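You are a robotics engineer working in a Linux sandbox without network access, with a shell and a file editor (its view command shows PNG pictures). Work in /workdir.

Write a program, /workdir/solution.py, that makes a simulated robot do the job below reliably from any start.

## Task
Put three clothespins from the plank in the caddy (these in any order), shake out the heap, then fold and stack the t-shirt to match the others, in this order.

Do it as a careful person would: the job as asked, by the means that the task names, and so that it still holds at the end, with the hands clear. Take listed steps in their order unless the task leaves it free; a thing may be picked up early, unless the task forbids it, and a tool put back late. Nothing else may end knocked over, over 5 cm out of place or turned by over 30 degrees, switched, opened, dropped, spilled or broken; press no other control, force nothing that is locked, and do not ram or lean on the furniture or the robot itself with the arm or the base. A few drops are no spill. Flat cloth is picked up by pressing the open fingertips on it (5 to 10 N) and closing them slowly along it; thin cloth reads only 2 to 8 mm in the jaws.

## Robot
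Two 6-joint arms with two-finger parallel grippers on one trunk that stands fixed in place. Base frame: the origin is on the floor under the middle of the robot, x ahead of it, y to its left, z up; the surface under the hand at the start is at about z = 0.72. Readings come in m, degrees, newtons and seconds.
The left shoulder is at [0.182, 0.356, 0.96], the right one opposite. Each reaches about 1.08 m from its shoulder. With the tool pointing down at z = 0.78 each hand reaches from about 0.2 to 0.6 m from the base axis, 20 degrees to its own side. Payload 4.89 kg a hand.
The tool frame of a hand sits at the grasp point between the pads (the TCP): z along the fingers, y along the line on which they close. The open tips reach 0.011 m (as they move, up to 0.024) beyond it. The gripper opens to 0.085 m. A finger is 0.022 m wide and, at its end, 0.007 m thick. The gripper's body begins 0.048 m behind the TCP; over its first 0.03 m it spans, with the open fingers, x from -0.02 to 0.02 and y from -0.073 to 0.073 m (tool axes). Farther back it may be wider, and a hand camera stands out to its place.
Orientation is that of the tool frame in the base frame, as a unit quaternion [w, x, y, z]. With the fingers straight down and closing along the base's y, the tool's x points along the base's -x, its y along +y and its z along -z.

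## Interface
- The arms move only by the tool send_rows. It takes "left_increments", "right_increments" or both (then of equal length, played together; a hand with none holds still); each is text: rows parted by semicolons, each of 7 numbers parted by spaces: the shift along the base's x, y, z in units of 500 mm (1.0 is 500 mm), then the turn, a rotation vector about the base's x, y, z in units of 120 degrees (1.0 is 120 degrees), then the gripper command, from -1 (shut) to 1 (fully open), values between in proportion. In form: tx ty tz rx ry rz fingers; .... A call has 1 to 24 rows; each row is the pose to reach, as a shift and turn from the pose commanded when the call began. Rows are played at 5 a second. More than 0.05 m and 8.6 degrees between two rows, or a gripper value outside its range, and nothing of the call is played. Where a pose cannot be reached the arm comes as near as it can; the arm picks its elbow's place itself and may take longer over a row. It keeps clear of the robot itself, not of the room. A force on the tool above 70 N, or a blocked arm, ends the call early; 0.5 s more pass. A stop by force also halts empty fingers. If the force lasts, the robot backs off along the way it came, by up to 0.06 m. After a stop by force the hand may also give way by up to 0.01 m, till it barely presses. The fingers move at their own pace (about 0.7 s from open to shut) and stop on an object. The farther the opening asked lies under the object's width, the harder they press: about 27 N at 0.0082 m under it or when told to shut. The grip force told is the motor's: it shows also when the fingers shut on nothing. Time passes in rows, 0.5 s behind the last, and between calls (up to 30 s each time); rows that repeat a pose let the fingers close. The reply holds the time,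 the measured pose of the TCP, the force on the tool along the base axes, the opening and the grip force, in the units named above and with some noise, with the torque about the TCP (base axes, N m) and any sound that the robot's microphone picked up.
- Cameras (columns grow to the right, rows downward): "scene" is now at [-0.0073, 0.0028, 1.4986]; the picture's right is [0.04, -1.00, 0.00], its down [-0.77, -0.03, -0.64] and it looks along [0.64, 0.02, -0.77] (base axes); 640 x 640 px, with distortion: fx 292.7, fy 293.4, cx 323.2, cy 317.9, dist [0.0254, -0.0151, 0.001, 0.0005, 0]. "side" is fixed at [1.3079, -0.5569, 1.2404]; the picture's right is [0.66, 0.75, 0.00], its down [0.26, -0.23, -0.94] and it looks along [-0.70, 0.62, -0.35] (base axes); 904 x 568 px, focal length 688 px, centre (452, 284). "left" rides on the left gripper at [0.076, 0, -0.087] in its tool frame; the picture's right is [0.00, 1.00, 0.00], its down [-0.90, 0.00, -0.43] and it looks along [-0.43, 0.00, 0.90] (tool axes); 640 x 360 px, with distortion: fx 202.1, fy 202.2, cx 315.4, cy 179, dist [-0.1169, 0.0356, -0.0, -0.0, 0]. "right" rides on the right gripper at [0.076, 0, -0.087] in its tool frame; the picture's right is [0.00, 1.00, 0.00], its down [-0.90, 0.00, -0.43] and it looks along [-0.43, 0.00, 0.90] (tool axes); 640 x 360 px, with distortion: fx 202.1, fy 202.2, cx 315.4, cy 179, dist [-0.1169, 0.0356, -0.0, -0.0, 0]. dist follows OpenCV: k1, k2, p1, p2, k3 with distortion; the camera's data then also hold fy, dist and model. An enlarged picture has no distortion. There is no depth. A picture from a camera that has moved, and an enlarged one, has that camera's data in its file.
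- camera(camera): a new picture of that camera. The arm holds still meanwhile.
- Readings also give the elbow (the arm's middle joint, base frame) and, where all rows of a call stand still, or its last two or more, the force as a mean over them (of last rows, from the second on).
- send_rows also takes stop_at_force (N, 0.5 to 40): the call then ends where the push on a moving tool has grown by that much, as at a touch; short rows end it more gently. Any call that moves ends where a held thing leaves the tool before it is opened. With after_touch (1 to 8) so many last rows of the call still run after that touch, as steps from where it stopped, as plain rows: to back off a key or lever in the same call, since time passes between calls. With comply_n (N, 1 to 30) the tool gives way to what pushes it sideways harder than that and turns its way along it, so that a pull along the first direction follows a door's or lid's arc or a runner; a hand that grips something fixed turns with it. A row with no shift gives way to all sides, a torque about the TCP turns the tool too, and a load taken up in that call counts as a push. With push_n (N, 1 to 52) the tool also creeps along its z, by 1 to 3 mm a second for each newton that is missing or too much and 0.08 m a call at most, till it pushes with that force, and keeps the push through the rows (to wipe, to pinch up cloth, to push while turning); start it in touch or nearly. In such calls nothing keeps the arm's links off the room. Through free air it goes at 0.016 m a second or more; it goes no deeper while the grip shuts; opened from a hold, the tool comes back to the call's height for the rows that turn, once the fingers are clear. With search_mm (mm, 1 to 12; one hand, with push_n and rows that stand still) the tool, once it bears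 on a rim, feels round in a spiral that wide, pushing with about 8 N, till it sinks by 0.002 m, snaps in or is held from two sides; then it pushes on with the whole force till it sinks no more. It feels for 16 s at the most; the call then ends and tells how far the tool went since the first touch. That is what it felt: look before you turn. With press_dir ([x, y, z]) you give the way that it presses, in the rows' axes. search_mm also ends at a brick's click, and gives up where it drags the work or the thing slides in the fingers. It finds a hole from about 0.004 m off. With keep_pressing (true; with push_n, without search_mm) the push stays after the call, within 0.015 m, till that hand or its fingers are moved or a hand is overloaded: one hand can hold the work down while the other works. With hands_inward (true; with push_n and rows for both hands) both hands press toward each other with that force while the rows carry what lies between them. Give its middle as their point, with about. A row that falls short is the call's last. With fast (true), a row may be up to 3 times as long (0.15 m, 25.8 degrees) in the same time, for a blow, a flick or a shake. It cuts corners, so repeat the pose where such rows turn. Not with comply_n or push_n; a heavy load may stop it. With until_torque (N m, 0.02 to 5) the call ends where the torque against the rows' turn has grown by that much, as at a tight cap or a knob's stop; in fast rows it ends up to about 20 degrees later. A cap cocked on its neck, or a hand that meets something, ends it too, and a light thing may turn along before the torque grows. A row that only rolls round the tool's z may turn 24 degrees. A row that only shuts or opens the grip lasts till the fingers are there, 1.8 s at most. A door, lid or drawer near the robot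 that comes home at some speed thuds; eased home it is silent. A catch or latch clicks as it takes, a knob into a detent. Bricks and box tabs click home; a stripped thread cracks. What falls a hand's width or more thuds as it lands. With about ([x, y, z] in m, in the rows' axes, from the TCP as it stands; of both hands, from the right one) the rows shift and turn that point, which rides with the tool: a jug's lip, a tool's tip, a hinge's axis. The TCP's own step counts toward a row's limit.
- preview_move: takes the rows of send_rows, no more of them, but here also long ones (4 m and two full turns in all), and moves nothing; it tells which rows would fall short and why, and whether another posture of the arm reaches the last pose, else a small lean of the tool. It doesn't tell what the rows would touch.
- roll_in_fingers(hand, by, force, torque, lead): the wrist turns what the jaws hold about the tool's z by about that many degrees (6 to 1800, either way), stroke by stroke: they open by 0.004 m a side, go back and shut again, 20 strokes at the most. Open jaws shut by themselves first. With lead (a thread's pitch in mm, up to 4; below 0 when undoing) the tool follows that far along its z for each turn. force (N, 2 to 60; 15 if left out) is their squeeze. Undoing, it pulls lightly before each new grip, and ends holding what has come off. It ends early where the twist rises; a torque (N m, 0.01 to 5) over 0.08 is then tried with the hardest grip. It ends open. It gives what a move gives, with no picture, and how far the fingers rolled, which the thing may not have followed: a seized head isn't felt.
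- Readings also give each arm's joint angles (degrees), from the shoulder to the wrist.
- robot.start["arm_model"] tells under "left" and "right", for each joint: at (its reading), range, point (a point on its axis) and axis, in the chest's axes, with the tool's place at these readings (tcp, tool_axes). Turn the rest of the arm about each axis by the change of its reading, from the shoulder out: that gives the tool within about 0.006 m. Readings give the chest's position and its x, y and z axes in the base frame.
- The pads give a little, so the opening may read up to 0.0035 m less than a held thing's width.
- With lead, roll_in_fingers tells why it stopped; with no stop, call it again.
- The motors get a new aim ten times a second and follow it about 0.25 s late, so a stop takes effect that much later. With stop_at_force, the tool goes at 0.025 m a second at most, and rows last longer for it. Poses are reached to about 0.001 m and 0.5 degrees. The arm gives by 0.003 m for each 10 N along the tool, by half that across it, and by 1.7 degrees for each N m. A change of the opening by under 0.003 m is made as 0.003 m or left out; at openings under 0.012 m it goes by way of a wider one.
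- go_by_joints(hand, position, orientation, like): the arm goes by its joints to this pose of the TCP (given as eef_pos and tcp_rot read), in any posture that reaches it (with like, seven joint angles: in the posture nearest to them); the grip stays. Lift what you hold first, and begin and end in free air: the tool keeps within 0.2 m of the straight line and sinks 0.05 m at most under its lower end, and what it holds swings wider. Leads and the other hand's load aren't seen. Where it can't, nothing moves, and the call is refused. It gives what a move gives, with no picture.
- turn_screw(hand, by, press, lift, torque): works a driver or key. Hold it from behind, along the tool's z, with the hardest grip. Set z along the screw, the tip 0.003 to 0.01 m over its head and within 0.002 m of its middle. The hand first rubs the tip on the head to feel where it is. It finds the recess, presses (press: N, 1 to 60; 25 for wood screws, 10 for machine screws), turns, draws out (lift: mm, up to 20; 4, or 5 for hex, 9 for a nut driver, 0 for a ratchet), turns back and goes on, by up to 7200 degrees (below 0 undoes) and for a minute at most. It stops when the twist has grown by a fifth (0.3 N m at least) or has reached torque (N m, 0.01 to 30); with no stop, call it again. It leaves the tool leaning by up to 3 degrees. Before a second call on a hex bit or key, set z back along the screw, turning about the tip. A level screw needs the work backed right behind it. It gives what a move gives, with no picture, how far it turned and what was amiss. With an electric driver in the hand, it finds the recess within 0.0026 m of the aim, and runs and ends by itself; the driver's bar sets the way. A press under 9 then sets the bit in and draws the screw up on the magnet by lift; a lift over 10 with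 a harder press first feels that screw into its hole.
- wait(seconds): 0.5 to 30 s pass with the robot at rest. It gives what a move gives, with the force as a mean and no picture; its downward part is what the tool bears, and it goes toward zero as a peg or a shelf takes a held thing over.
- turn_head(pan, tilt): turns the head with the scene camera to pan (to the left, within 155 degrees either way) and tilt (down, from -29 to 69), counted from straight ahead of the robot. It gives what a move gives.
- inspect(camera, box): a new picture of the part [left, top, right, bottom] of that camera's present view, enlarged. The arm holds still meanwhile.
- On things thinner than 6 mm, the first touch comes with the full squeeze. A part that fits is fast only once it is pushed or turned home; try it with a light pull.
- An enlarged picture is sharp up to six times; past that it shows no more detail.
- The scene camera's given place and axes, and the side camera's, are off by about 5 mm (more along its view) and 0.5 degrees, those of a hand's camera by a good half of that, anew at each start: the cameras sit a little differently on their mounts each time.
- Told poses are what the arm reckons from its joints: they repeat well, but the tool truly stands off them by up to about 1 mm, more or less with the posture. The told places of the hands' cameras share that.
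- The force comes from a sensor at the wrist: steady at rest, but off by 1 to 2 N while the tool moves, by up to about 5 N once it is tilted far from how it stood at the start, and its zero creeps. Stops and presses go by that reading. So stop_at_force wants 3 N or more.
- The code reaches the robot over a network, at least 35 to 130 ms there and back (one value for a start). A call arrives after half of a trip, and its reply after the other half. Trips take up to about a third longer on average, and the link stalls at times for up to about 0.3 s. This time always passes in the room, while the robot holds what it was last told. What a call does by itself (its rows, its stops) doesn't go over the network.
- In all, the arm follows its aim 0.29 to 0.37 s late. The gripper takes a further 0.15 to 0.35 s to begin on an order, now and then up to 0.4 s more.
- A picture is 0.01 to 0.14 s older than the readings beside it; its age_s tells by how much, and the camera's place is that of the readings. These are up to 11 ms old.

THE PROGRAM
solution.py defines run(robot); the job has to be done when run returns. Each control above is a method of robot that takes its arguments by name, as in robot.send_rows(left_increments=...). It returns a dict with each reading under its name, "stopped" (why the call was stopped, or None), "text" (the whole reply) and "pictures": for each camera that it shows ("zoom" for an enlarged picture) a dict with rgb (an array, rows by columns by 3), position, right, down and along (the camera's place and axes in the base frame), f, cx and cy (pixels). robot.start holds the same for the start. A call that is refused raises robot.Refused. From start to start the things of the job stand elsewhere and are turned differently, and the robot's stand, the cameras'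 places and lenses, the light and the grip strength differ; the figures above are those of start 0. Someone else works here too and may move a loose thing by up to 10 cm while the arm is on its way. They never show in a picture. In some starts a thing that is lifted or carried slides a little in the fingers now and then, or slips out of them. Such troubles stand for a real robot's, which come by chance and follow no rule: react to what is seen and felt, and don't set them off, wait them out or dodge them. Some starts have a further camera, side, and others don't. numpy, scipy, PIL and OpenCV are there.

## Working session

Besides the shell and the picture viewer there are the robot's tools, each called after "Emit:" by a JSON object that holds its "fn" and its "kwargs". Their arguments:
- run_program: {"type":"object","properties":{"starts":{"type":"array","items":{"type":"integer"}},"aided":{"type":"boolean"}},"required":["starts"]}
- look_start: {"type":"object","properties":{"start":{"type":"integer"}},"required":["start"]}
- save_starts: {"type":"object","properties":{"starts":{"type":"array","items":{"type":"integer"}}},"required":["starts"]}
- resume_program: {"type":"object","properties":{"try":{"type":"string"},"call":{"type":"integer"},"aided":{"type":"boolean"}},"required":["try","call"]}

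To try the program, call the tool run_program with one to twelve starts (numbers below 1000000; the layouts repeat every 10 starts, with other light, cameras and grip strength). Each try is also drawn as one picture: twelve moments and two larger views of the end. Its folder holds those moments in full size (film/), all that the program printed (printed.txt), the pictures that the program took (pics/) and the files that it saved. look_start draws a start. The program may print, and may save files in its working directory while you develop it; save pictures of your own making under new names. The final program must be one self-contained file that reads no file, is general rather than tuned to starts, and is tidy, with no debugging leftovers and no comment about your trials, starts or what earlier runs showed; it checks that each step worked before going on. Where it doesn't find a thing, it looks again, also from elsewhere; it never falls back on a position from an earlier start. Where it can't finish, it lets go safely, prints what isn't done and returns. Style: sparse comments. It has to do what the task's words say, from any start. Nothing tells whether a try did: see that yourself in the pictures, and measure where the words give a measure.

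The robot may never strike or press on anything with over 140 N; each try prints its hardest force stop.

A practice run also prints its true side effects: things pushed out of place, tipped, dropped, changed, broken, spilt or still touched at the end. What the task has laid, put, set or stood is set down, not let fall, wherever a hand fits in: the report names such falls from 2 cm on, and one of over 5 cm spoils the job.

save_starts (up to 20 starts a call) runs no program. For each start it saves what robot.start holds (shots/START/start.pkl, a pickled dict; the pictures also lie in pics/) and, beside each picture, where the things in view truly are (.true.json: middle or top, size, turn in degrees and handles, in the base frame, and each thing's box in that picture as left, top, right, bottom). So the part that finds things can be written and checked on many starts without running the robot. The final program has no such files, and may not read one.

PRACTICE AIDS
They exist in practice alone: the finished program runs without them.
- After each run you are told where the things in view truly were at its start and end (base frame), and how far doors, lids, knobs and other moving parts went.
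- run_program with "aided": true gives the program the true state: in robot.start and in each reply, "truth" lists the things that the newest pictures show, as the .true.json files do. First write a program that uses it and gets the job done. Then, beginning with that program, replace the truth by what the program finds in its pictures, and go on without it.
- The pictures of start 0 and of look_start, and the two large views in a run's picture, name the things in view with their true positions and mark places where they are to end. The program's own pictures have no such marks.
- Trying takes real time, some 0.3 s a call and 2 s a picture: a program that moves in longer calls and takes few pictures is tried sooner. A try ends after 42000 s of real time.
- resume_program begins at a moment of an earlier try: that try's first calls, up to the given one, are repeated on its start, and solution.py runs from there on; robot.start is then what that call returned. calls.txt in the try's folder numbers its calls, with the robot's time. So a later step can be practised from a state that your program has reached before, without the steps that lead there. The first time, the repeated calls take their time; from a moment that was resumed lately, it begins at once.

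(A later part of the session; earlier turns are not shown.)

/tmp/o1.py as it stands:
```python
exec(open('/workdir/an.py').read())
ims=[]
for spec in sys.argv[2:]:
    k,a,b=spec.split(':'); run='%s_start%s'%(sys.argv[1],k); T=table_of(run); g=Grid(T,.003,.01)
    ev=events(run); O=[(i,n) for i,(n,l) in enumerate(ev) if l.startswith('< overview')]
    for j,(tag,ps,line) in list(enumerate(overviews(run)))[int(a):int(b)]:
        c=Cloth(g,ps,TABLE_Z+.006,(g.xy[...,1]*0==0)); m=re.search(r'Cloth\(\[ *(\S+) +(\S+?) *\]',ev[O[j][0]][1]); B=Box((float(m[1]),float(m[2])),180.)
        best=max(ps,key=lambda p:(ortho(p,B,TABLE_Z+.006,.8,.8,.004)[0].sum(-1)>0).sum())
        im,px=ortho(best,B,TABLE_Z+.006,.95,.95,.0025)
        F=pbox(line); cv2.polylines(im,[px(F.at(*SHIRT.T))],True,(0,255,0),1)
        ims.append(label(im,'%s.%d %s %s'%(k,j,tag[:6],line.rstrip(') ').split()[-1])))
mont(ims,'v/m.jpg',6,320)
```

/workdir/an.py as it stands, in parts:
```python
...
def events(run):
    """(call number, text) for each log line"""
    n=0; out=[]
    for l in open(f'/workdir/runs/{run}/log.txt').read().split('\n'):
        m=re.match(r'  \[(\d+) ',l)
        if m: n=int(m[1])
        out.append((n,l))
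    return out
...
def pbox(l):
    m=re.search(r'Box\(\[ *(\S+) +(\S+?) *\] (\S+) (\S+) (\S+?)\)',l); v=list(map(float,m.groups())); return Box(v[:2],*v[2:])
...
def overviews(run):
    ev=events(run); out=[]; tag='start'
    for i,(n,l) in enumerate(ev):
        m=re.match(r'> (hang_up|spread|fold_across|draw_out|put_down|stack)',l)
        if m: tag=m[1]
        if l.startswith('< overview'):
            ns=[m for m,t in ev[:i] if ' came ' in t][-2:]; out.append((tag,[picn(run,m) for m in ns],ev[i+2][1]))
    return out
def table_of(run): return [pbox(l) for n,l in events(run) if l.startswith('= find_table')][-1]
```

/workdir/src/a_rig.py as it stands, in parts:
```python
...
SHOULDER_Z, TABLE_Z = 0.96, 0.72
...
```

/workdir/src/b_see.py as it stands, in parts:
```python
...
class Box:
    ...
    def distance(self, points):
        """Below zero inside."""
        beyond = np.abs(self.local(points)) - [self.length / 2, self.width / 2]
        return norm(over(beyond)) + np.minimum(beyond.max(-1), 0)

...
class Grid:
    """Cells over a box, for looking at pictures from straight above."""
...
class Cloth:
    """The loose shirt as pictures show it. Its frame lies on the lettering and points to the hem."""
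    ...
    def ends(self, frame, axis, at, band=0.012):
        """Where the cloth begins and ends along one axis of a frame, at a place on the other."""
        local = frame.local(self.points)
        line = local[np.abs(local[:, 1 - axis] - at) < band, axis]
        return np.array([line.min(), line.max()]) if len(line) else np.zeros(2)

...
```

View /workdir/v/m.jpg

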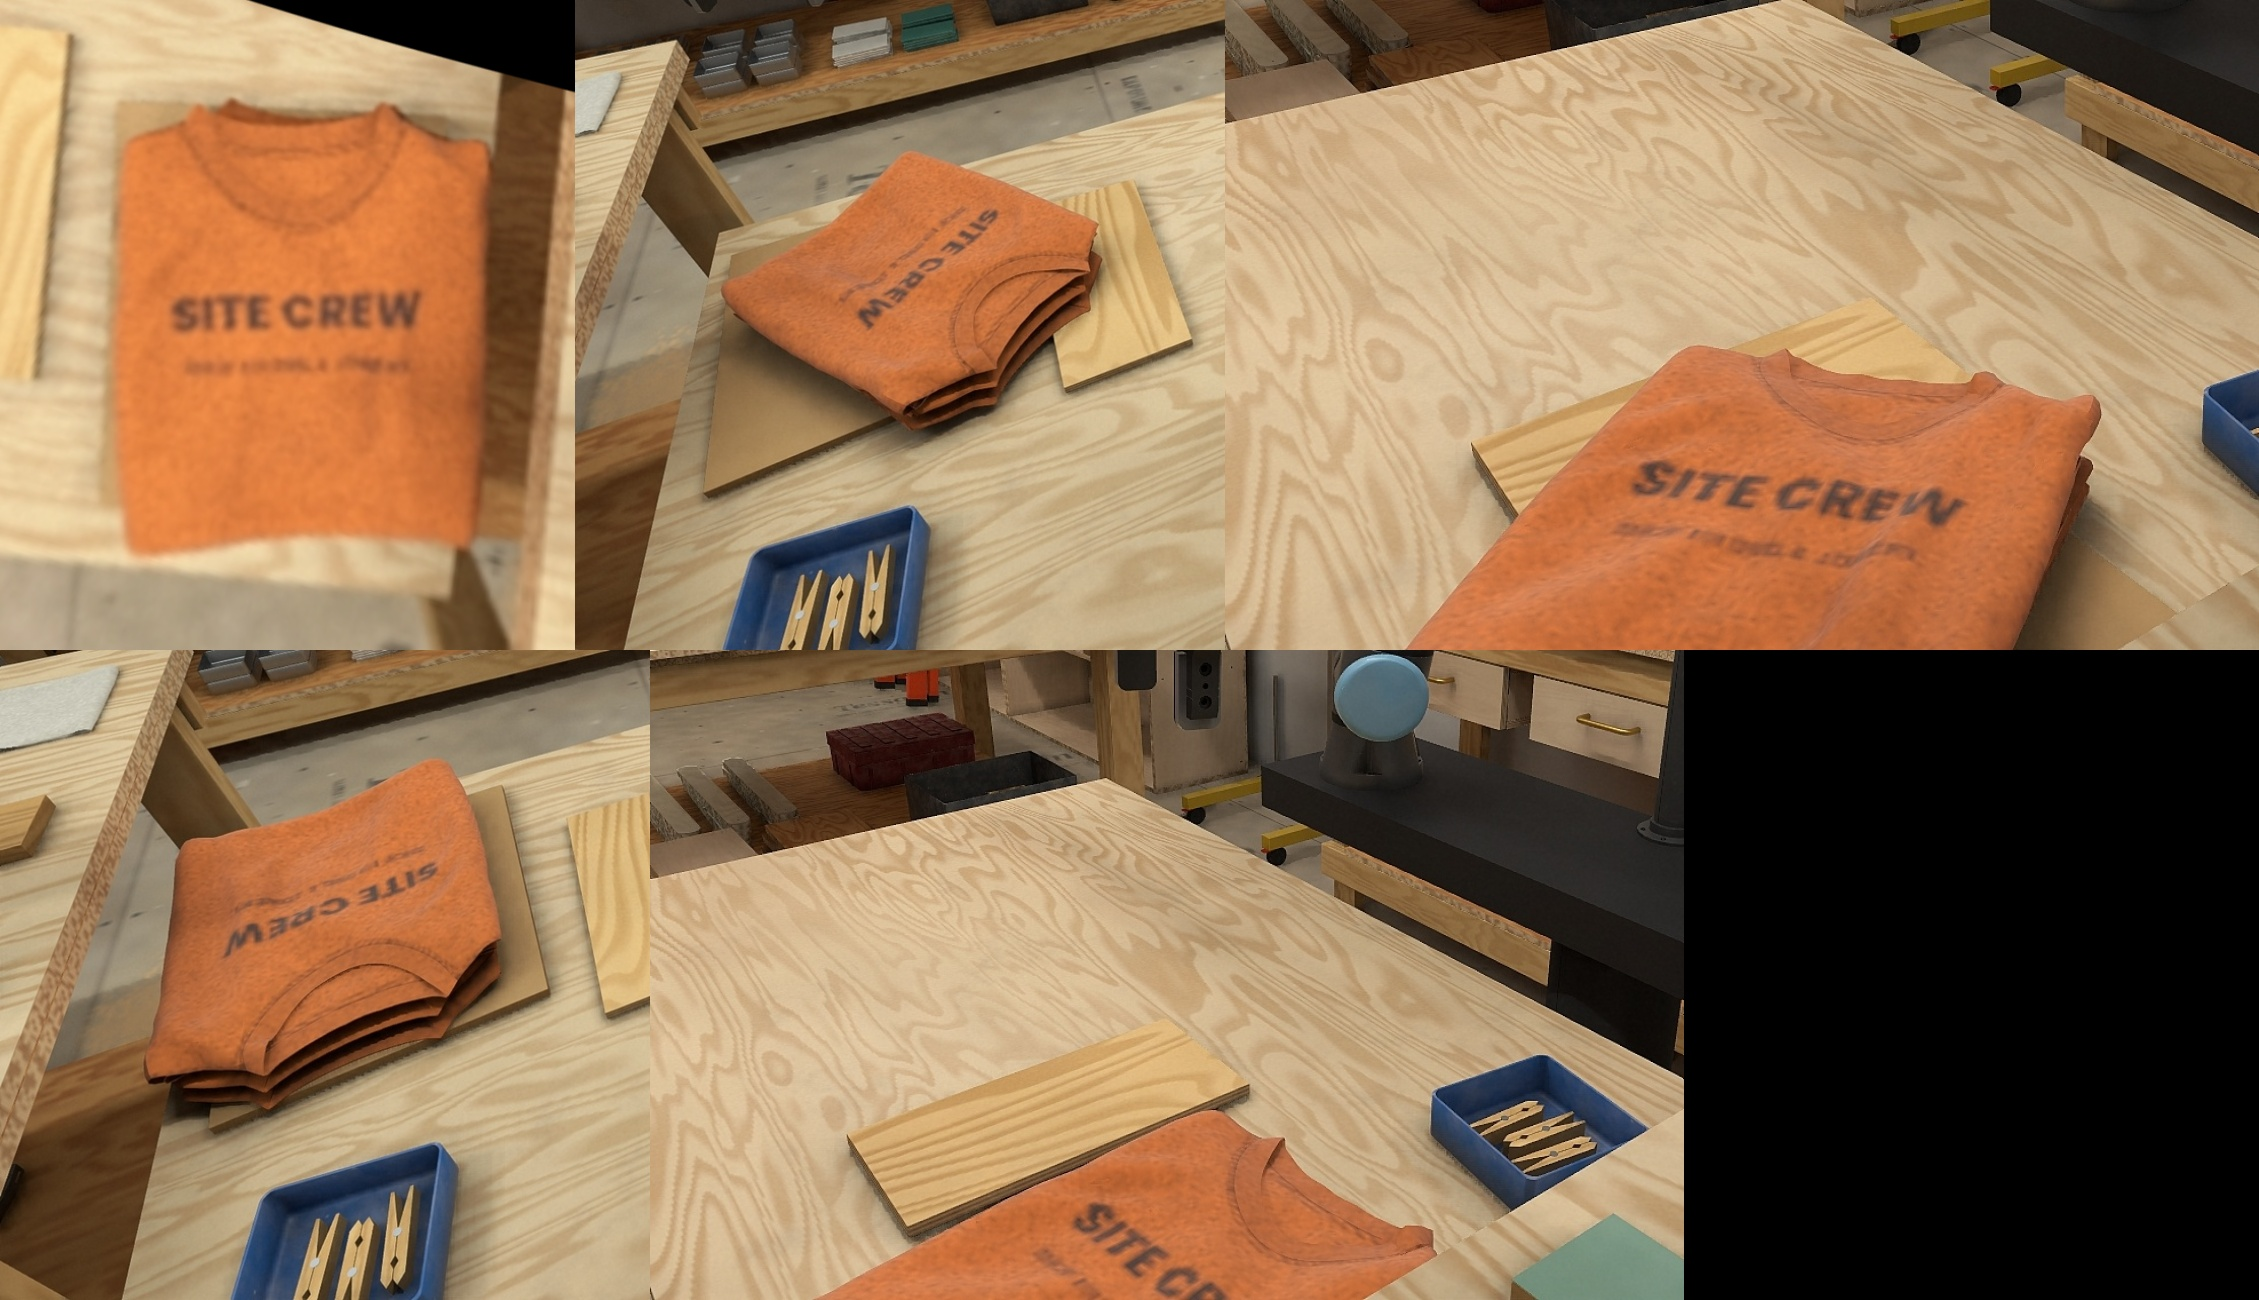

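```bash
cd /workdir; python /tmp/o1.py 026 117:1:9 119:1:7 120:1:7 110:1:5
```

```text
(no output)
```

View /workdir/v/m.jpg

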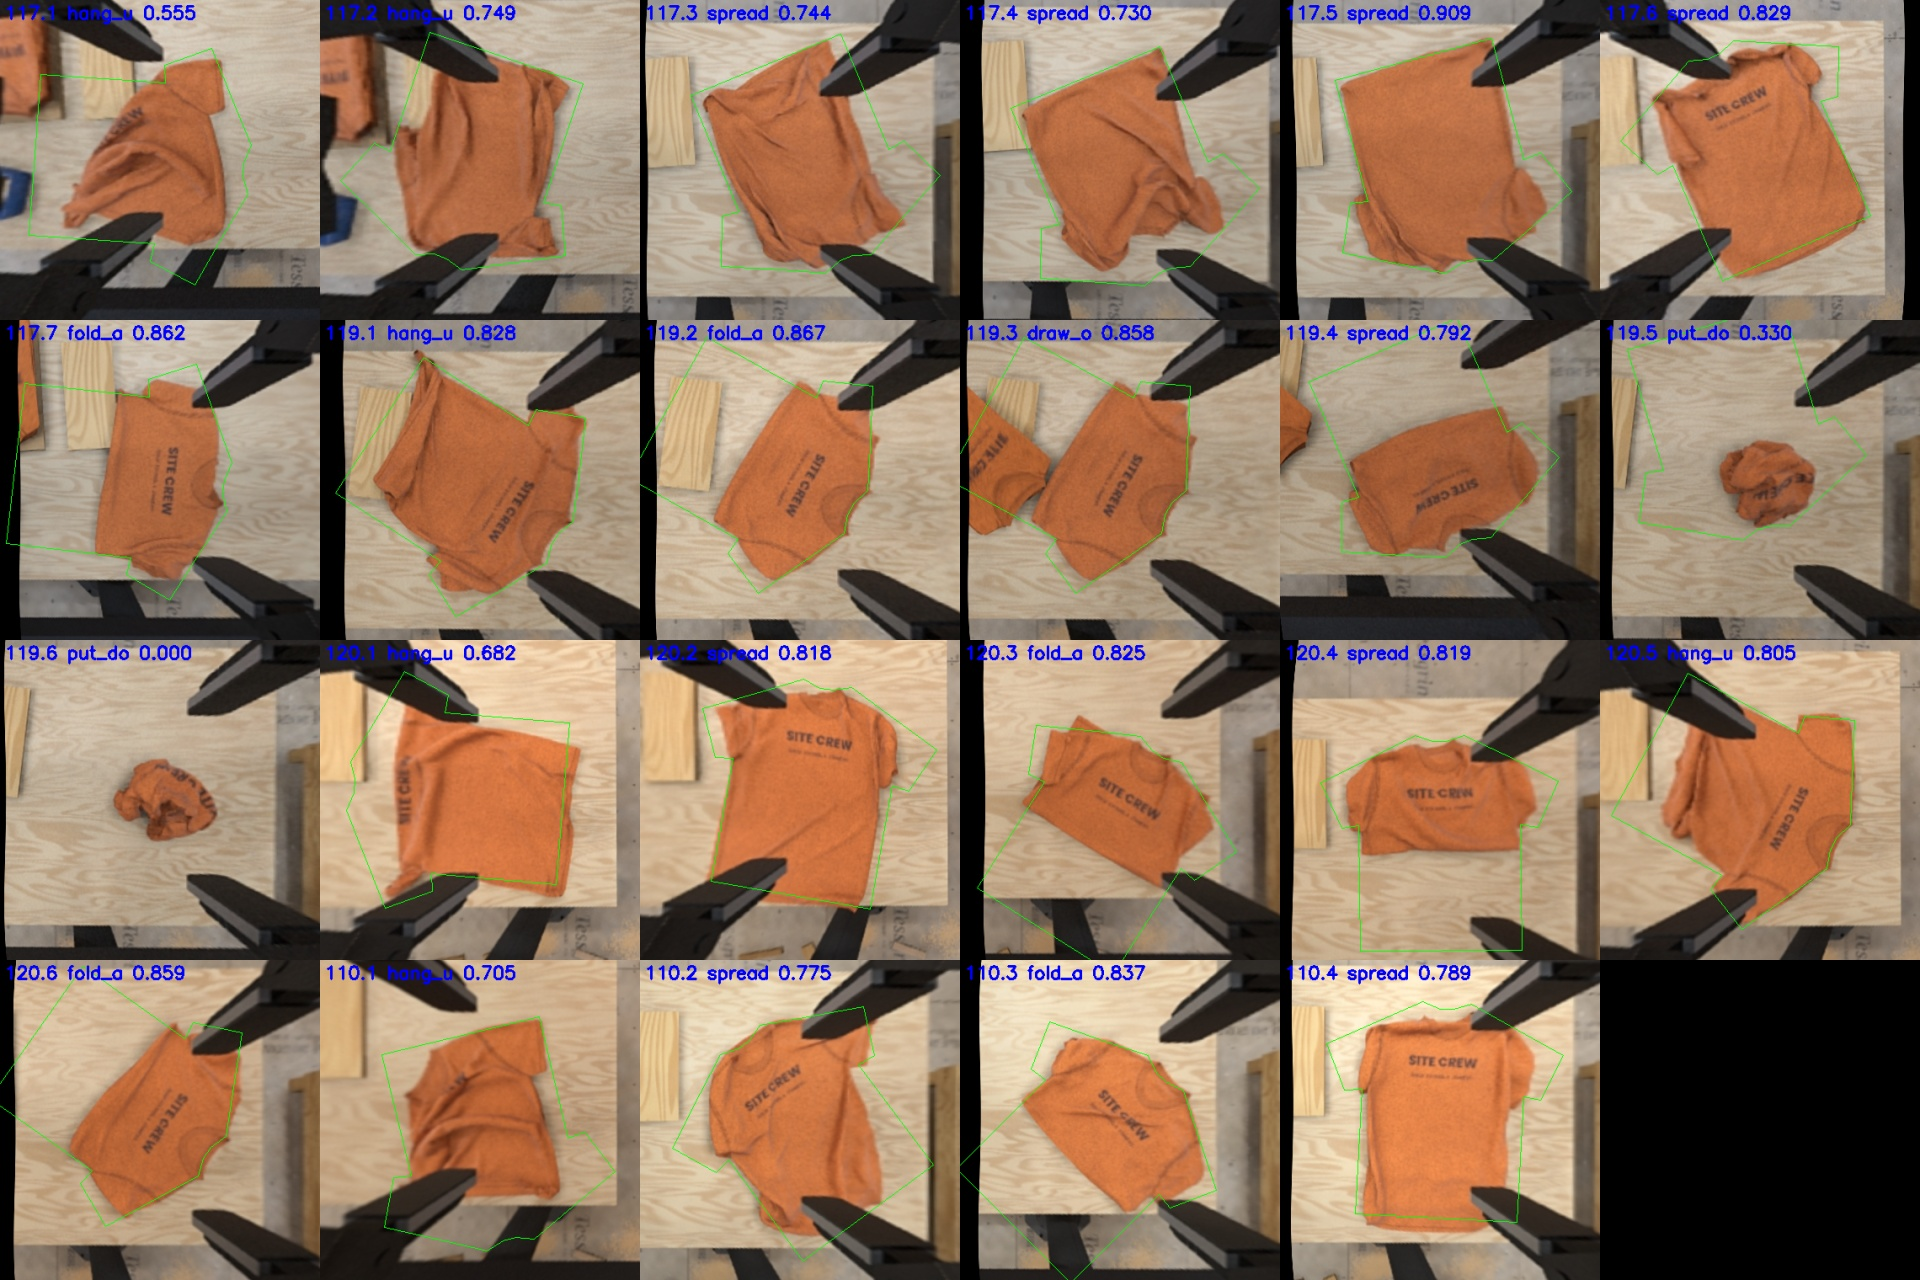

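```bash
cd /workdir; cat > /tmp/h1.py <<'E'
exec(open('/workdir/an.py').read())
for run in sorted(r.split('/')[-1] for p in sys.argv[1:] for r in glob.glob('runs/%s_*'%p)):
    try: T=table_of(run)
    except Exception: continue
    g=Grid(T,.003,.01); ev=events(run); O=[i for i,(n,l) in enumerate(ev) if l.startswith('< overview')]
    for j,(tag,ps,line) in enumerate(overviews(run)):
        nxt=[l for n,l in ev[O[j]:O[j]+7]]
        if not any(l.startswith('> half_frame') for l in nxt): continue
        pile=[pbox(l) for n,l in ev[:O[j]] if l.startswith('< see_pile')][-1]
        c=Cloth(g,ps,TABLE_Z+.006,pile.distance(g.xy)>.04); F=pbox(line)
        folds=np.array([c.ends(F,0,a)[1] for a in (-.13,0,.13)]); necks=np.array([c.ends(F,0,a)[0] for a in (-.073,.073)])
        print(run[-3:],run[:3],j,tag[:6],'OK ' if any(l.startswith('< half_frame') for l in nxt) else 'REJ','fit',line.rstrip(') ').split()[-1],'folds',folds,'necks',necks,'excess %.3f'%(folds.mean()-necks.mean()-.359),'sides',c.ends(F,1,.14),'gap %.3f'%pile.distance(c.points).min())
E
python /tmp/h1.py 016 023 026; sed -n '/> take_off/,$p' runs/026_start119/log.txt | cut -c1-200 | head -120
```

```text
rt0 016 3 fold_a REJ fit 0.857 folds [0.224 0.222 0.219] necks [-0.168 -0.17 ] excess 0.032 sides [-0.247  0.239] gap 0.367
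rt0 016 5 fold_a OK  fit 0.892 folds [0.202 0.201 0.198] necks [-0.172 -0.173] excess 0.014 sides [-0.233  0.235] gap 0.375
rt1 016 2 fold_a OK  fit 0.905 folds [0.203 0.206 0.204] necks [-0.167 -0.168] excess 0.013 sides [-0.242  0.238] gap 0.335
t13 016 3 fold_a OK  fit 0.919 folds [0.201 0.2   0.197] necks [-0.173 -0.174] excess 0.014 sides [-0.236  0.258] gap 0.442
t13 016 4 draw_o OK  fit 0.921 folds [0.199 0.199 0.196] necks [-0.173 -0.171] excess 0.011 sides [-0.237  0.258] gap 0.134
t16 016 2 fold_a OK  fit 0.877 folds [0.198 0.207 0.217] necks [-0.17  -0.173] excess 0.020 sides [-0.238  0.241] gap 0.496
t16 016 3 draw_o OK  fit 0.884 folds [0.198 0.208 0.217] necks [-0.169 -0.173] excess 0.019 sides [-0.237  0.241] gap 0.122
rt3 016 2 fold_a OK  fit 0.889 folds [0.192 0.197 0.206] necks [-0.165 -0.168] excess 0.006 sides [-0.247  0.235] gap 0.465
rt3 016 3 draw_o OK  fit 0.889 folds [0.19  0.197 0.202] necks [-0.165 -0.168] excess 0.004 sides [-0.246  0.233] gap 0.160
rt4 016 2 fold_a OK  fit 0.905 folds [0.196 0.205 0.209] necks [-0.172 -0.173] excess 0.017 sides [-0.247  0.236] gap 0.326
rt4 016 3 draw_o OK  fit 0.905 folds [0.194 0.206 0.209] necks [-0.17  -0.172] excess 0.015 sides [-0.248  0.236] gap 0.062
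rt5 016 2 fold_a OK  fit 0.920 folds [0.204 0.2   0.202] necks [-0.173 -0.173] excess 0.016 sides [-0.247  0.251] gap 0.380
rt5 016 3 draw_o OK  fit 0.920 folds [0.197 0.2   0.2  ] necks [-0.173 -0.173] excess 0.013 sides [-0.248  0.249] gap 0.086
rt6 016 3 fold_a OK  fit 0.915 folds [0.195 0.197 0.201] necks [-0.171 -0.17 ] excess 0.010 sides [-0.246  0.237] gap 0.499
rt6 016 4 draw_o OK  fit 0.912 folds [0.195 0.198 0.199] necks [-0.17  -0.168] excess 0.007 sides [-0.245  0.237] gap 0.093
rt7 016 2 fold_a REJ fit 0.876 folds [0.21  0.217 0.227] necks [-0.174 -0.172] excess 0.032 sides [-0.25   0.242] gap 0.164
rt7 016 4 fold_a OK  fit 0.892 folds [0.207 0.207 0.21 ] necks [-0.172 -0.172] excess 0.021 sides [-0.249  0.248] gap 0.167
rt7 016 5 draw_o OK  fit 0.897 folds [0.206 0.207 0.207] necks [-0.173 -0.174] excess 0.021 sides [-0.249  0.247] gap 0.053
rt8 016 2 fold_a REJ fit 0.846 folds [0.215 0.224 0.227] necks [-0.172 -0.166] excess 0.032 sides [-0.252  0.232] gap 0.397
rt8 016 4 fold_a REJ fit 0.869 folds [0.198 0.192 0.198] necks [-0.143 -0.15 ] excess -0.017 sides [-0.232  0.244] gap 0.411
rt8 016 5 spread REJ fit 0.770 folds [0.212 0.226 0.215] necks [-0.113 -0.133] excess -0.018 sides [-0.258  0.227] gap 0.350
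rt9 016 2 fold_a OK  fit 0.913 folds [0.199 0.2   0.199] necks [-0.17  -0.173] excess 0.012 sides [-0.246  0.236] gap 0.280
rt9 016 3 draw_o OK  fit 0.898 folds [0.199 0.2   0.171] necks [-0.17  -0.173] excess 0.003 sides [-0.249  0.235] gap 0.040
100 023 2 fold_a OK  fit 0.901 folds [0.183 0.187 0.19 ] necks [-0.174 -0.172] excess 0.000 sides [-0.258  0.235] gap 0.385
100 023 3 draw_o OK  fit 0.903 folds [0.183 0.187 0.19 ] necks [-0.172 -0.17 ] excess -0.001 sides [-0.258  0.236] gap 0.070
100 023 8 fold_a REJ fit 0.906 folds [0.178 0.181 0.184] necks [-0.152 -0.158] excess -0.023 sides [-0.241  0.249] gap 0.384
100 023 9 spread REJ fit 0.800 folds [0.203 0.208 0.198] necks [-0.125 -0.149] excess -0.019 sides [-0.252  0.234] gap 0.309
100 023 10 spread OK  fit 0.803 folds [0.209 0.215 0.206] necks [-0.133 -0.154] excess -0.005 sides [-0.249  0.235] gap 0.308
100 023 11 draw_o REJ fit 0.764 folds [0.21  0.215 0.208] necks [-0.136 -0.151] excess -0.004 sides [-0.247  0.191] gap 0.040
101 023 2 fold_a OK  fit 0.781 folds [0.236 0.226 0.216] necks [-0.153 -0.152] excess 0.019 sides [-0.253  0.255] gap 0.318
101 023 3 draw_o OK  fit 0.781 folds [0.236 0.226 0.218] necks [-0.152 -0.152] excess 0.020 sides [-0.253  0.255] gap 0.045
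101 023 6 fold_a REJ fit 0.835 folds [0.208 0.221 0.243] necks [-0.174 -0.172] excess 0.038 sides [-0.242  0.268] gap 0.324
101 023 8 fold_a OK  fit 0.899 folds [0.192 0.19  0.187] necks [-0.171 -0.171] excess 0.002 sides [-0.244  0.251] gap 0.323
101 023 9 draw_o OK  fit 0.900 folds [0.192 0.19  0.187] necks [-0.171 -0.171] excess 0.002 sides [-0.246  0.251] gap 0.041
102 023 8 fold_a OK  fit 0.908 folds [0.186 0.186 0.182] necks [-0.171 -0.168] excess -0.004 sides [-0.242  0.253] gap 0.202
102 023 9 draw_o OK  fit 0.911 folds [0.185 0.185 0.18 ] necks [-0.171 -0.17 ] excess -0.005 sides [-0.242  0.242] gap 0.040
103 023 3 fold_a OK  fit 0.899 folds [0.184 0.192 0.197] necks [-0.178 -0.177] excess 0.009 sides [-0.241  0.251] gap 0.476
103 023 4 draw_o OK  fit 0.903 folds [0.185 0.192 0.197] necks [-0.177 -0.174] excess 0.008 sides [-0.242  0.25 ] gap 0.161
103 023 7 fold_a OK  fit 0.918 folds [0.19  0.192 0.192] necks [-0.172 -0.173] excess 0.005 sides [-0.253  0.238] gap 0.476
103 023 8 draw_o OK  fit 0.920 folds [0.189 0.191 0.192] necks [-0.171 -0.173] excess 0.004 sides [-0.253  0.239] gap 0.140
104 023 2 fold_a OK  fit 0.882 folds [0.201 0.207 0.207] necks [-0.168 -0.166] excess 0.013 sides [-0.25  0.24] gap 0.354
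104 023 3 draw_o OK  fit 0.881 folds [0.201 0.207 0.207] necks [-0.166 -0.166] excess 0.012 sides [-0.25   0.242] gap 0.048
104 023 9 fold_a REJ fit 0.737 folds [0.234 0.243 0.251] necks [-0.154 -0.156] excess 0.039 sides [-0.227  0.27 ] gap 0.334
105 023 2 fold_a OK  fit 0.882 folds [0.206 0.205 0.199] necks [-0.175 -0.177] excess 0.020 sides [-0.244  0.233] gap 0.387
105 023 3 draw_o OK  fit 0.884 folds [0.205 0.205 0.2  ] necks [-0.174 -0.173] excess 0.018 sides [-0.246  0.23 ] gap 0.079
105 023 6 hang_u REJ fit 0.728 folds [0.233 0.312 0.371] necks [-0.169 -0.172] excess 0.117 sides [-0.258  0.248] gap 0.352
106 023 3 fold_a OK  fit 0.917 folds [0.186 0.184 0.18 ] necks [-0.167 -0.17 ] excess -0.008 sides [-0.247  0.245] gap 0.467
106 023 4 draw_o OK  fit 0.912 folds [0.186 0.184 0.181] necks [-0.165 -0.168] excess -0.009 sides [-0.248  0.243] gap 0.114
107 023 2 fold_a OK  fit 0.872 folds [0.191 0.197 0.195] necks [-0.173 -0.175] excess 0.010 sides [-0.257  0.226] gap 0.195
107 023 3 draw_o OK  fit 0.873 folds [0.19  0.198 0.194] necks [-0.175 -0.172] excess 0.008 sides [-0.256  0.226] gap 0.069
107 023 10 fold_a OK  fit 0.831 folds [0.178 0.183 0.185] necks [-0.164 -0.168] excess -0.011 sides [-0.236  0.261] gap 0.174
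107 023 11 draw_o OK  fit 0.832 folds [0.178 0.183 0.187] necks [-0.168 -0.168] excess -0.009 sides [-0.237  0.26 ] gap 0.041
108 023 2 fold_a OK  fit 0.900 folds [0.186 0.191 0.191] necks [-0.178 -0.176] excess 0.007 sides [-0.249  0.233] gap 0.400
108 023 3 draw_o OK  fit 0.900 folds [0.187 0.192 0.192] necks [-0.176 -0.175] excess 0.007 sides [-0.249  0.233] gap 0.065
108 023 9 fold_a REJ fit 0.816 folds [0.181 0.177 0.176] necks [-0.166 -0.156] excess -0.020 sides [-0.269  0.229] gap 0.378
108 023 10 spread REJ fit 0.689 folds [0.204 0.281 0.311] necks [-0.129 -0.153] excess 0.047 sides [-0.183  0.234] gap 0.263
109 023 2 fold_a OK  fit 0.918 folds [0.193 0.194 0.195] necks [-0.175 -0.176] excess 0.010 sides [-0.248  0.247] gap 0.325
109 023 3 draw_o OK  fit 0.921 folds [0.194 0.195 0.195] necks [-0.174 -0.175] excess 0.010 sides [-0.253  0.247] gap 0.058
109 023 6 fold_a OK  fit 0.805 folds [0.18  0.182 0.172] necks [-0.172 -0.175] excess -0.008 sides [-0.251  0.201] gap 0.314
109 023 7 draw_o OK  fit 0.801 folds [0.178 0.18  0.171] necks [-0.173 -0.175] excess -0.008 sides [-0.243  0.2  ] gap 0.040
110 026 3 fold_a REJ fit 0.837 folds [0.208 0.212 0.206] necks [-0.172 -0.183] excess 0.027 sides [-0.245  0.222] gap 0.375
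110 026 5 fold_a OK  fit 0.889 folds [0.186 0.192 0.194] necks [-0.177 -0.182] excess 0.011 sides [-0.246  0.234] gap 0.389
110 026 6 draw_o OK  fit 0.869 folds [0.185 0.191 0.193] necks [-0.178 -0.182] excess 0.010 sides [-0.245  0.233] gap 0.040
111 026 2 fold_a OK  fit 0.903 folds [0.192 0.195 0.193] necks [-0.174 -0.176] excess 0.009 sides [-0.241  0.241] gap 0.311
111 026 3 draw_o OK  fit 0.905 folds [0.193 0.195 0.194] necks [-0.174 -0.177] excess 0.010 sides [-0.241  0.242] gap 0.070
112 026 2 fold_a REJ fit 0.843 folds [0.198 0.22  0.247] necks [-0.165 -0.167] excess 0.029 sides [-0.262  0.256] gap 0.130
112 026 4 fold_a OK  fit 0.866 folds [0.177 0.179 0.186] necks [-0.17  -0.169] excess -0.009 sides [-0.283  0.237] gap 0.169
112 026 5 draw_o OK  fit 0.865 folds [0.177 0.179 0.185] necks [-0.169 -0.168] excess -0.010 sides [-0.269  0.239] gap 0.070
113 026 2 fold_a OK  fit 0.893 folds [0.202 0.207 0.21 ] necks [-0.172 -0.175] excess 0.021 sides [-0.246  0.242] gap 0.473
113 026 3 draw_o OK  fit 0.895 folds [0.202 0.207 0.205] necks [-0.172 -0.173] excess 0.019 sides [-0.246  0.242] gap 0.157
114 026 2 fold_a OK  fit 0.901 folds [0.189 0.193 0.198] necks [-0.17  -0.174] excess 0.006 sides [-0.249  0.241] gap 0.316
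114 026 3 draw_o OK  fit 0.902 folds [0.189 0.193 0.2  ] necks [-0.172 -0.172] excess 0.007 sides [-0.243  0.241] gap 0.041
115 026 2 fold_a OK  fit 0.891 folds [0.183 0.187 0.188] necks [-0.174 -0.169] excess -0.001 sides [-0.253  0.244] gap 0.377
115 026 3 draw_o OK  fit 0.887 folds [0.183 0.187 0.188] necks [-0.174 -0.171] excess -0.000 sides [-0.253  0.246] gap 0.053
116 026 3 fold_a OK  fit 0.899 folds [0.186 0.188 0.186] necks [-0.173 -0.172] excess 0.000 sides [-0.245  0.239] gap 0.507
116 026 4 draw_o OK  fit 0.903 folds [0.187 0.189 0.187] necks [-0.171 -0.171] excess -0.001 sides [-0.245  0.239] gap 0.145
117 026 7 fold_a REJ fit 0.862 folds [0.197 0.199 0.207] necks [-0.132 -0.15 ] excess -0.017 sides [-0.242  0.242] gap 0.190
118 026 2 fold_a OK  fit 0.909 folds [0.189 0.191 0.194] necks [-0.174 -0.175] excess 0.007 sides [-0.247  0.241] gap 0.409
118 026 3 draw_o OK  fit 0.912 folds [0.189 0.193 0.194] necks [-0.172 -0.175] excess 0.007 sides [-0.249  0.243] gap 0.089
119 026 2 fold_a OK  fit 0.867 folds [0.188 0.196 0.201] necks [-0.18  -0.181] excess 0.016 sides [-0.257  0.233] gap 0.219
119 026 3 draw_o REJ fit 0.858 folds [0.188 0.197 0.166] necks [-0.179 -0.179] excess 0.004 sides [-0.256  0.233] gap 0.040
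119 026 4 spread OK  fit 0.792 folds [0.207 0.22  0.218] necks [-0.13  -0.146] excess -0.006 sides [-0.256  0.236] gap 0.122
120 026 3 fold_a REJ fit 0.825 folds [0.189 0.188 0.183] necks [-0.151 -0.147] excess -0.023 sides [-0.256  0.225] gap 0.384
120 026 4 spread REJ fit 0.819 folds [0.176 0.168 0.172] necks [-0.142 -0.144] excess -0.044 sides [-0.23   0.235] gap 0.260
120 026 6 fold_a OK  fit 0.859 folds [0.178 0.194 0.202] necks [-0.181 -0.182] excess 0.014 sides [-0.256  0.235] gap 0.383
128 026 2 fold_a OK  fit 0.885 folds [0.198 0.199 0.197] necks [-0.179 -0.175] excess 0.016 sides [-0.252  0.249] gap 0.401
128 026 3 draw_o OK  fit 0.880 folds [0.2   0.2   0.198] necks [-0.18  -0.177] excess 0.019 sides [-0.251  0.25 ] gap 0.075
> take_off () 
  [186 send w244 t381.0+6.3] rows 13 l [0.754 0.591 0.809] F[ 0.1 -1.3 12.5] g0.0065/13
> put_down () 
  [187 send w80 t387.3+1.5] rows 4 r [ 0.449 -0.55   1.384] F[-0.9  0.2  0.2] g0.0852/0
  [188 send w103 t388.8+1.9] rows 2 r [ 0.45  -0.549  1.274] F[-0.4  0.3 -0.4] g0.0852/0
  [189 send w195 t390.7+6.3] rows 24 l [ 0.601 -0.136  1.291] F[ 0.3 -0.2 -0.8] g0.0043/23
  [190 send w76 t397.0+2.2] rows 8 l [ 0.607 -0.141  0.844] F[-0.3 -0.4  0.8] g0.0043/23
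  [191 send w75 t399.2+2.5] rows 4 l [ 0.607 -0.14   0.953] F[ 0.7 -0.2  0.2] g0.0848/0
> advance (True) 
> overview () 
  [192 send w32 t401.7+2.6] rows 5 l [0.608 0.049 1.163] F[0.3 0.2 0.6] g0.0848/0 r [ 0.606 -0.331  1.164] F[-0.7  0.2 -0.1] g0.0852/0
  [193 came w2 t404.3+0.0] left
  [194 came w1 t404.3+0.0] right
> see ((pic, pic)) 
< see Cloth([ 0.623 -0.136] area 0.061 chest Box([ 0.63  -0.105] 16.5 0.000 0.000))
< overview Cloth([ 0.623 -0.136] area 0.061 chest Box([ 0.63  -0.105] 16.5 0.000 0.000))
> pose (47.572) 
< pose (Box([ 0.63  -0.105] 16.5 0.000 0.000), arr(14, 2), 0.330)
> shake_out () 
> hang_up () 
  [195 send w8 t404.3+3.1] rows 6 l [0.45  0.55  1.272] F[ 0.  -0.2  0.5] g0.0848/0
  [196 send w3 t407.4+1.3] rows 3 r [ 0.63  -0.132  1.165] F[-0.3  0.4 -0.2] g0.0852/0
  [197 came w1 t408.7+0.0] right
> see ((pic), 0.735) 
< see Cloth([ 0.621 -0.142] area 0.044 chest Box([ 0.621 -0.133] 21.8 0.000 0.000))
> pinch_tip (right, [ 0.499 -0.146], [0.988 0.156], 0.060, 45) 
  [198 send w150 t408.7+5.0] rows 14 r [ 0.549 -0.138  0.749] F[-2.8  1.5 15.1] g0.0208/11
< pinch_tip True
  [199 send w157 t413.7+4.9] rows 17 r [0.334 0.05  1.616] F[ 0.5  1.  -2.5] g0.0067/7
  [200 send w82 t418.6+2.7] rows 9 r [ 0.772 -0.32   1.222] F[-0.3 -0.1 -2.6] g0.0067/8
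  [201 send w55 t421.3+1.6] rows 5 l [0.438 0.014 0.993] F[ 0.6 -0.6  0.6] g0.0848/0
  [202 came w5 t422.9+0.0] left
> see ((pic), 0.726) 
! see the shirt is not in sight
! hang_up the shirt is not in sight
! shake_out the shirt is not in sight
! advance the shirt is not in sight
> put_down () 
  [203 send w98 t422.9+1.6] rows 4 l [0.438 0.014 1.103] F[ 0.5 -0.6  0.2] g0.0848/0
  [204 send w222 t424.5+2.0] rows 6 l [0.45  0.55  1.272] F[ 0.5  0.3 -0.1] g0.0848/0
  [205 send w230 t426.5+4.9] rows 21 r [ 0.605 -0.141  0.844] F[-0.6  0.8  0.9] g0.0065/7
  [206 send w152 t431.4+2.5] rows 4 r [ 0.606 -0.141  0.953] F[-0.5  0.8 -0.1] g0.0852/0
> advance (False) 
> overview () 
  [207 send w37 t433.9+2.5] rows 5 l [0.607 0.049 1.164] F[ 0.1  0.2 -0.5] g0.0848/0 r [ 0.606 -0.331  1.164] F[-0.7  0.4 -0.2] g0.0852/0
  [208 came w2 t436.4+0.0] left
  [209 came w1 t436.4+0.0] right
> see ((pic, pic)) 
< see Cloth([ 0.589 -0.158] area 0.055 chest None)
< overview Cloth([ 0.589 -0.158] area 0.055 chest None)
> pose (47.572) 
< pose (Box([1.036 0.794] 47.6 0.000 0.000), arr(14, 2), 0.000)
> shake_out () 
> hang_up () 
  [210 send w9 t436.4+3.3] rows 6 l [0.451 0.55  1.274] F[ 0.4 -0.2  0.5] g0.0848/0
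  [211 send w3 t439.7+1.2] rows 3 r [ 0.596 -0.154  1.163] F[-0.7  0.4 -0.2] g0.0852/0
  [212 came w1 t440.9+0.0] right
> see ((pic), 0.735) 
< see Cloth([ 0.589 -0.152] area 0.039 chest Box([ 0.635 -0.199] 133.6 0.000 0.000))
> pinch_tip (right, [ 0.564 -0.064], [ 0.698 -0.716], 0.060, 45) 
  [213 send w213 t440.9+4.3] rows 13 r [ 0.599 -0.098  0.75 ] F[-3.4  4.3 19.1] g0.0384/11
< pinch_tip True
  [214 send w228 t445.2+4.1] rows 17 r [0.333 0.05  1.615] F[ 0.5  0.8 -2.9] g0.0096/22
  [215 send w111 t449.3+2.4] rows 9 r [ 0.771 -0.32   1.222] F[-1.7  0.6 -1.2] g0.0096/20
  [216 send w76 t451.7+1.8] rows 5 l [0.438 0.014 0.994] F[ 0.7 -0.9  0.3] g0.0848/0
  [217 came w4 t453.5+0.0] left
> see ((pic), 0.726) 
! see the shirt is not in sight
! hang_up the shirt is not in sight
! shake_out the shirt is not in sight
! advance the shirt is not in sight
> put_down () 
  [218 send w93 t453.5+2.5] rows 4 l [0.438 0.014 1.103] F[ 0.2 -0.3  0.6] g0.0848/0
  [219 send w66 t456.0+1.8] rows 6 l [0.45  0.549 1.274] F[ 0.4 -0.6  0.2] g0.0848/0
  [220 send w183 t457.8+5.0] rows 21 r [ 0.606 -0.141  0.844] F[-1.3  0.4  0.2] g0.0084/18
  [221 send w89 t462.8+2.7] rows 4 r [ 0.606 -0.14   0.953] F[-0.7  0.6  0.2] g0.0852/0
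> advance (False) 
> overview () 
  [222 send w32 t465.5+1.9] rows 5 l [0.607 0.05  1.161] F[0.5 0.1 0.2] g0.0848/0 r [ 0.606 -0.331  1.163] F[-0.3  1.4 -0.5] g0.0852/0
  [223 came w2 t467.4+0.0] left
  [224 came w1 t467.4+0.0] right
> see ((pic, pic)) 
< see Cloth([ 0.641 -0.121] area 0.052 chest None)
< overview Cloth([ 0.641 -0.121] area 0.052 chest None)
> pose (47.572) 
< pose (Box([1.036 0.794] 47.6 0.000 0.000), arr(14, 2), 0.000)
> shake_out () 
> hang_up () 
  [225 send w10 t467.4+3.9] rows 6 l [0.452 0.55  1.274] F[ 0.9 -0.4 -0.7] g0.0848/0
  [226 send w4 t471.3+1.4] rows 3 r [ 0.647 -0.115  1.163] F[-0.9  0.8 -0.6] g0.0852/0
  [227 came w1 t472.7+0.0] right
> see ((pic), 0.735) 
< see Cloth([ 0.64  -0.133] area 0.038 chest None)
> pinch_tip (right, [ 0.536 -0.064], [ 0.859 -0.512], 0.060, 45) 
  [228 send w218 t472.7+5.2] rows 13 r [ 0.579 -0.088  0.747] F[-4.2  1.3 12.4] g0.0293/12
< pinch_tip True
  [229 send w92 t477.9+1.8] rows 17 r [ 0.551 -0.071  0.951] F[-0.9  0.8  0. ] g0.0000/19 STOP stopped in row 6 (right hand): the held thing left the tool; the commanded pose is now the measured one
! hang_up stopped in row 6 (right hand): the held thing left the tool; the commanded pose is now the measured one
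! shake_out stopped in row 6 (right hand): the held thing left the tool; the commanded pose is now the measured one
! advance stopped in row 6 (right hand): the held thing left the tool; the commanded pose is now the measured one
> put_down () 
  [230 send w45 t479.7+3.2] rows 4 l [0.451 0.551 1.383] F[ 0.7 -0.2 -0.1] g0.0848/0 r [ 0.551 -0.071  1.061] F[-1.   0.6 -0.1] g0.0852/0
  [231 send w8 t482.9+2.7] rows 6 l [0.45  0.551 1.273] F[ 0.4 -0.3  0.3] g0.0848/0 r [ 0.451 -0.549  1.274] F[-0.6  0.4 -0.2] g0.0852/0
> advance (False) 
> overview () 
  [232 send w8 t485.6+2.6] rows 5 l [0.642 0.07  1.164] F[ 0.2  0.1 -0.2] g0.0848/0 r [ 0.641 -0.31   1.164] F[-0.4  0.8 -0.2] g0.0852/0
  [233 came w2 t488.2+0.0] left
  [234 came w1 t488.2+0.0] right
> see ((pic, pic)) 
< see Cloth([ 0.644 -0.131] area 0.050 chest None)
< overview Cloth([ 0.644 -0.131] area 0.050 chest None)
> pose (47.572) 
< pose (Box([1.036 0.794] 47.6 0.000 0.000), arr(14, 2), 0.000)
> shake_out () 
> hang_up () 
  [235 send w10 t488.2+3.9] rows 6 l [0.451 0.55  1.273] F[ 0.3 -0.3  0.2] g0.0848/0
  [236 send w5 t492.1+1.4] rows 3 r [ 0.651 -0.127  1.164] F[-0.7  0.6 -0.2] g0.0852/0
  [237 came w1 t493.5+0.0] right
> see ((pic), 0.735) 
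< see Cloth([ 0.644 -0.14 ] area 0.039 chest None)
```

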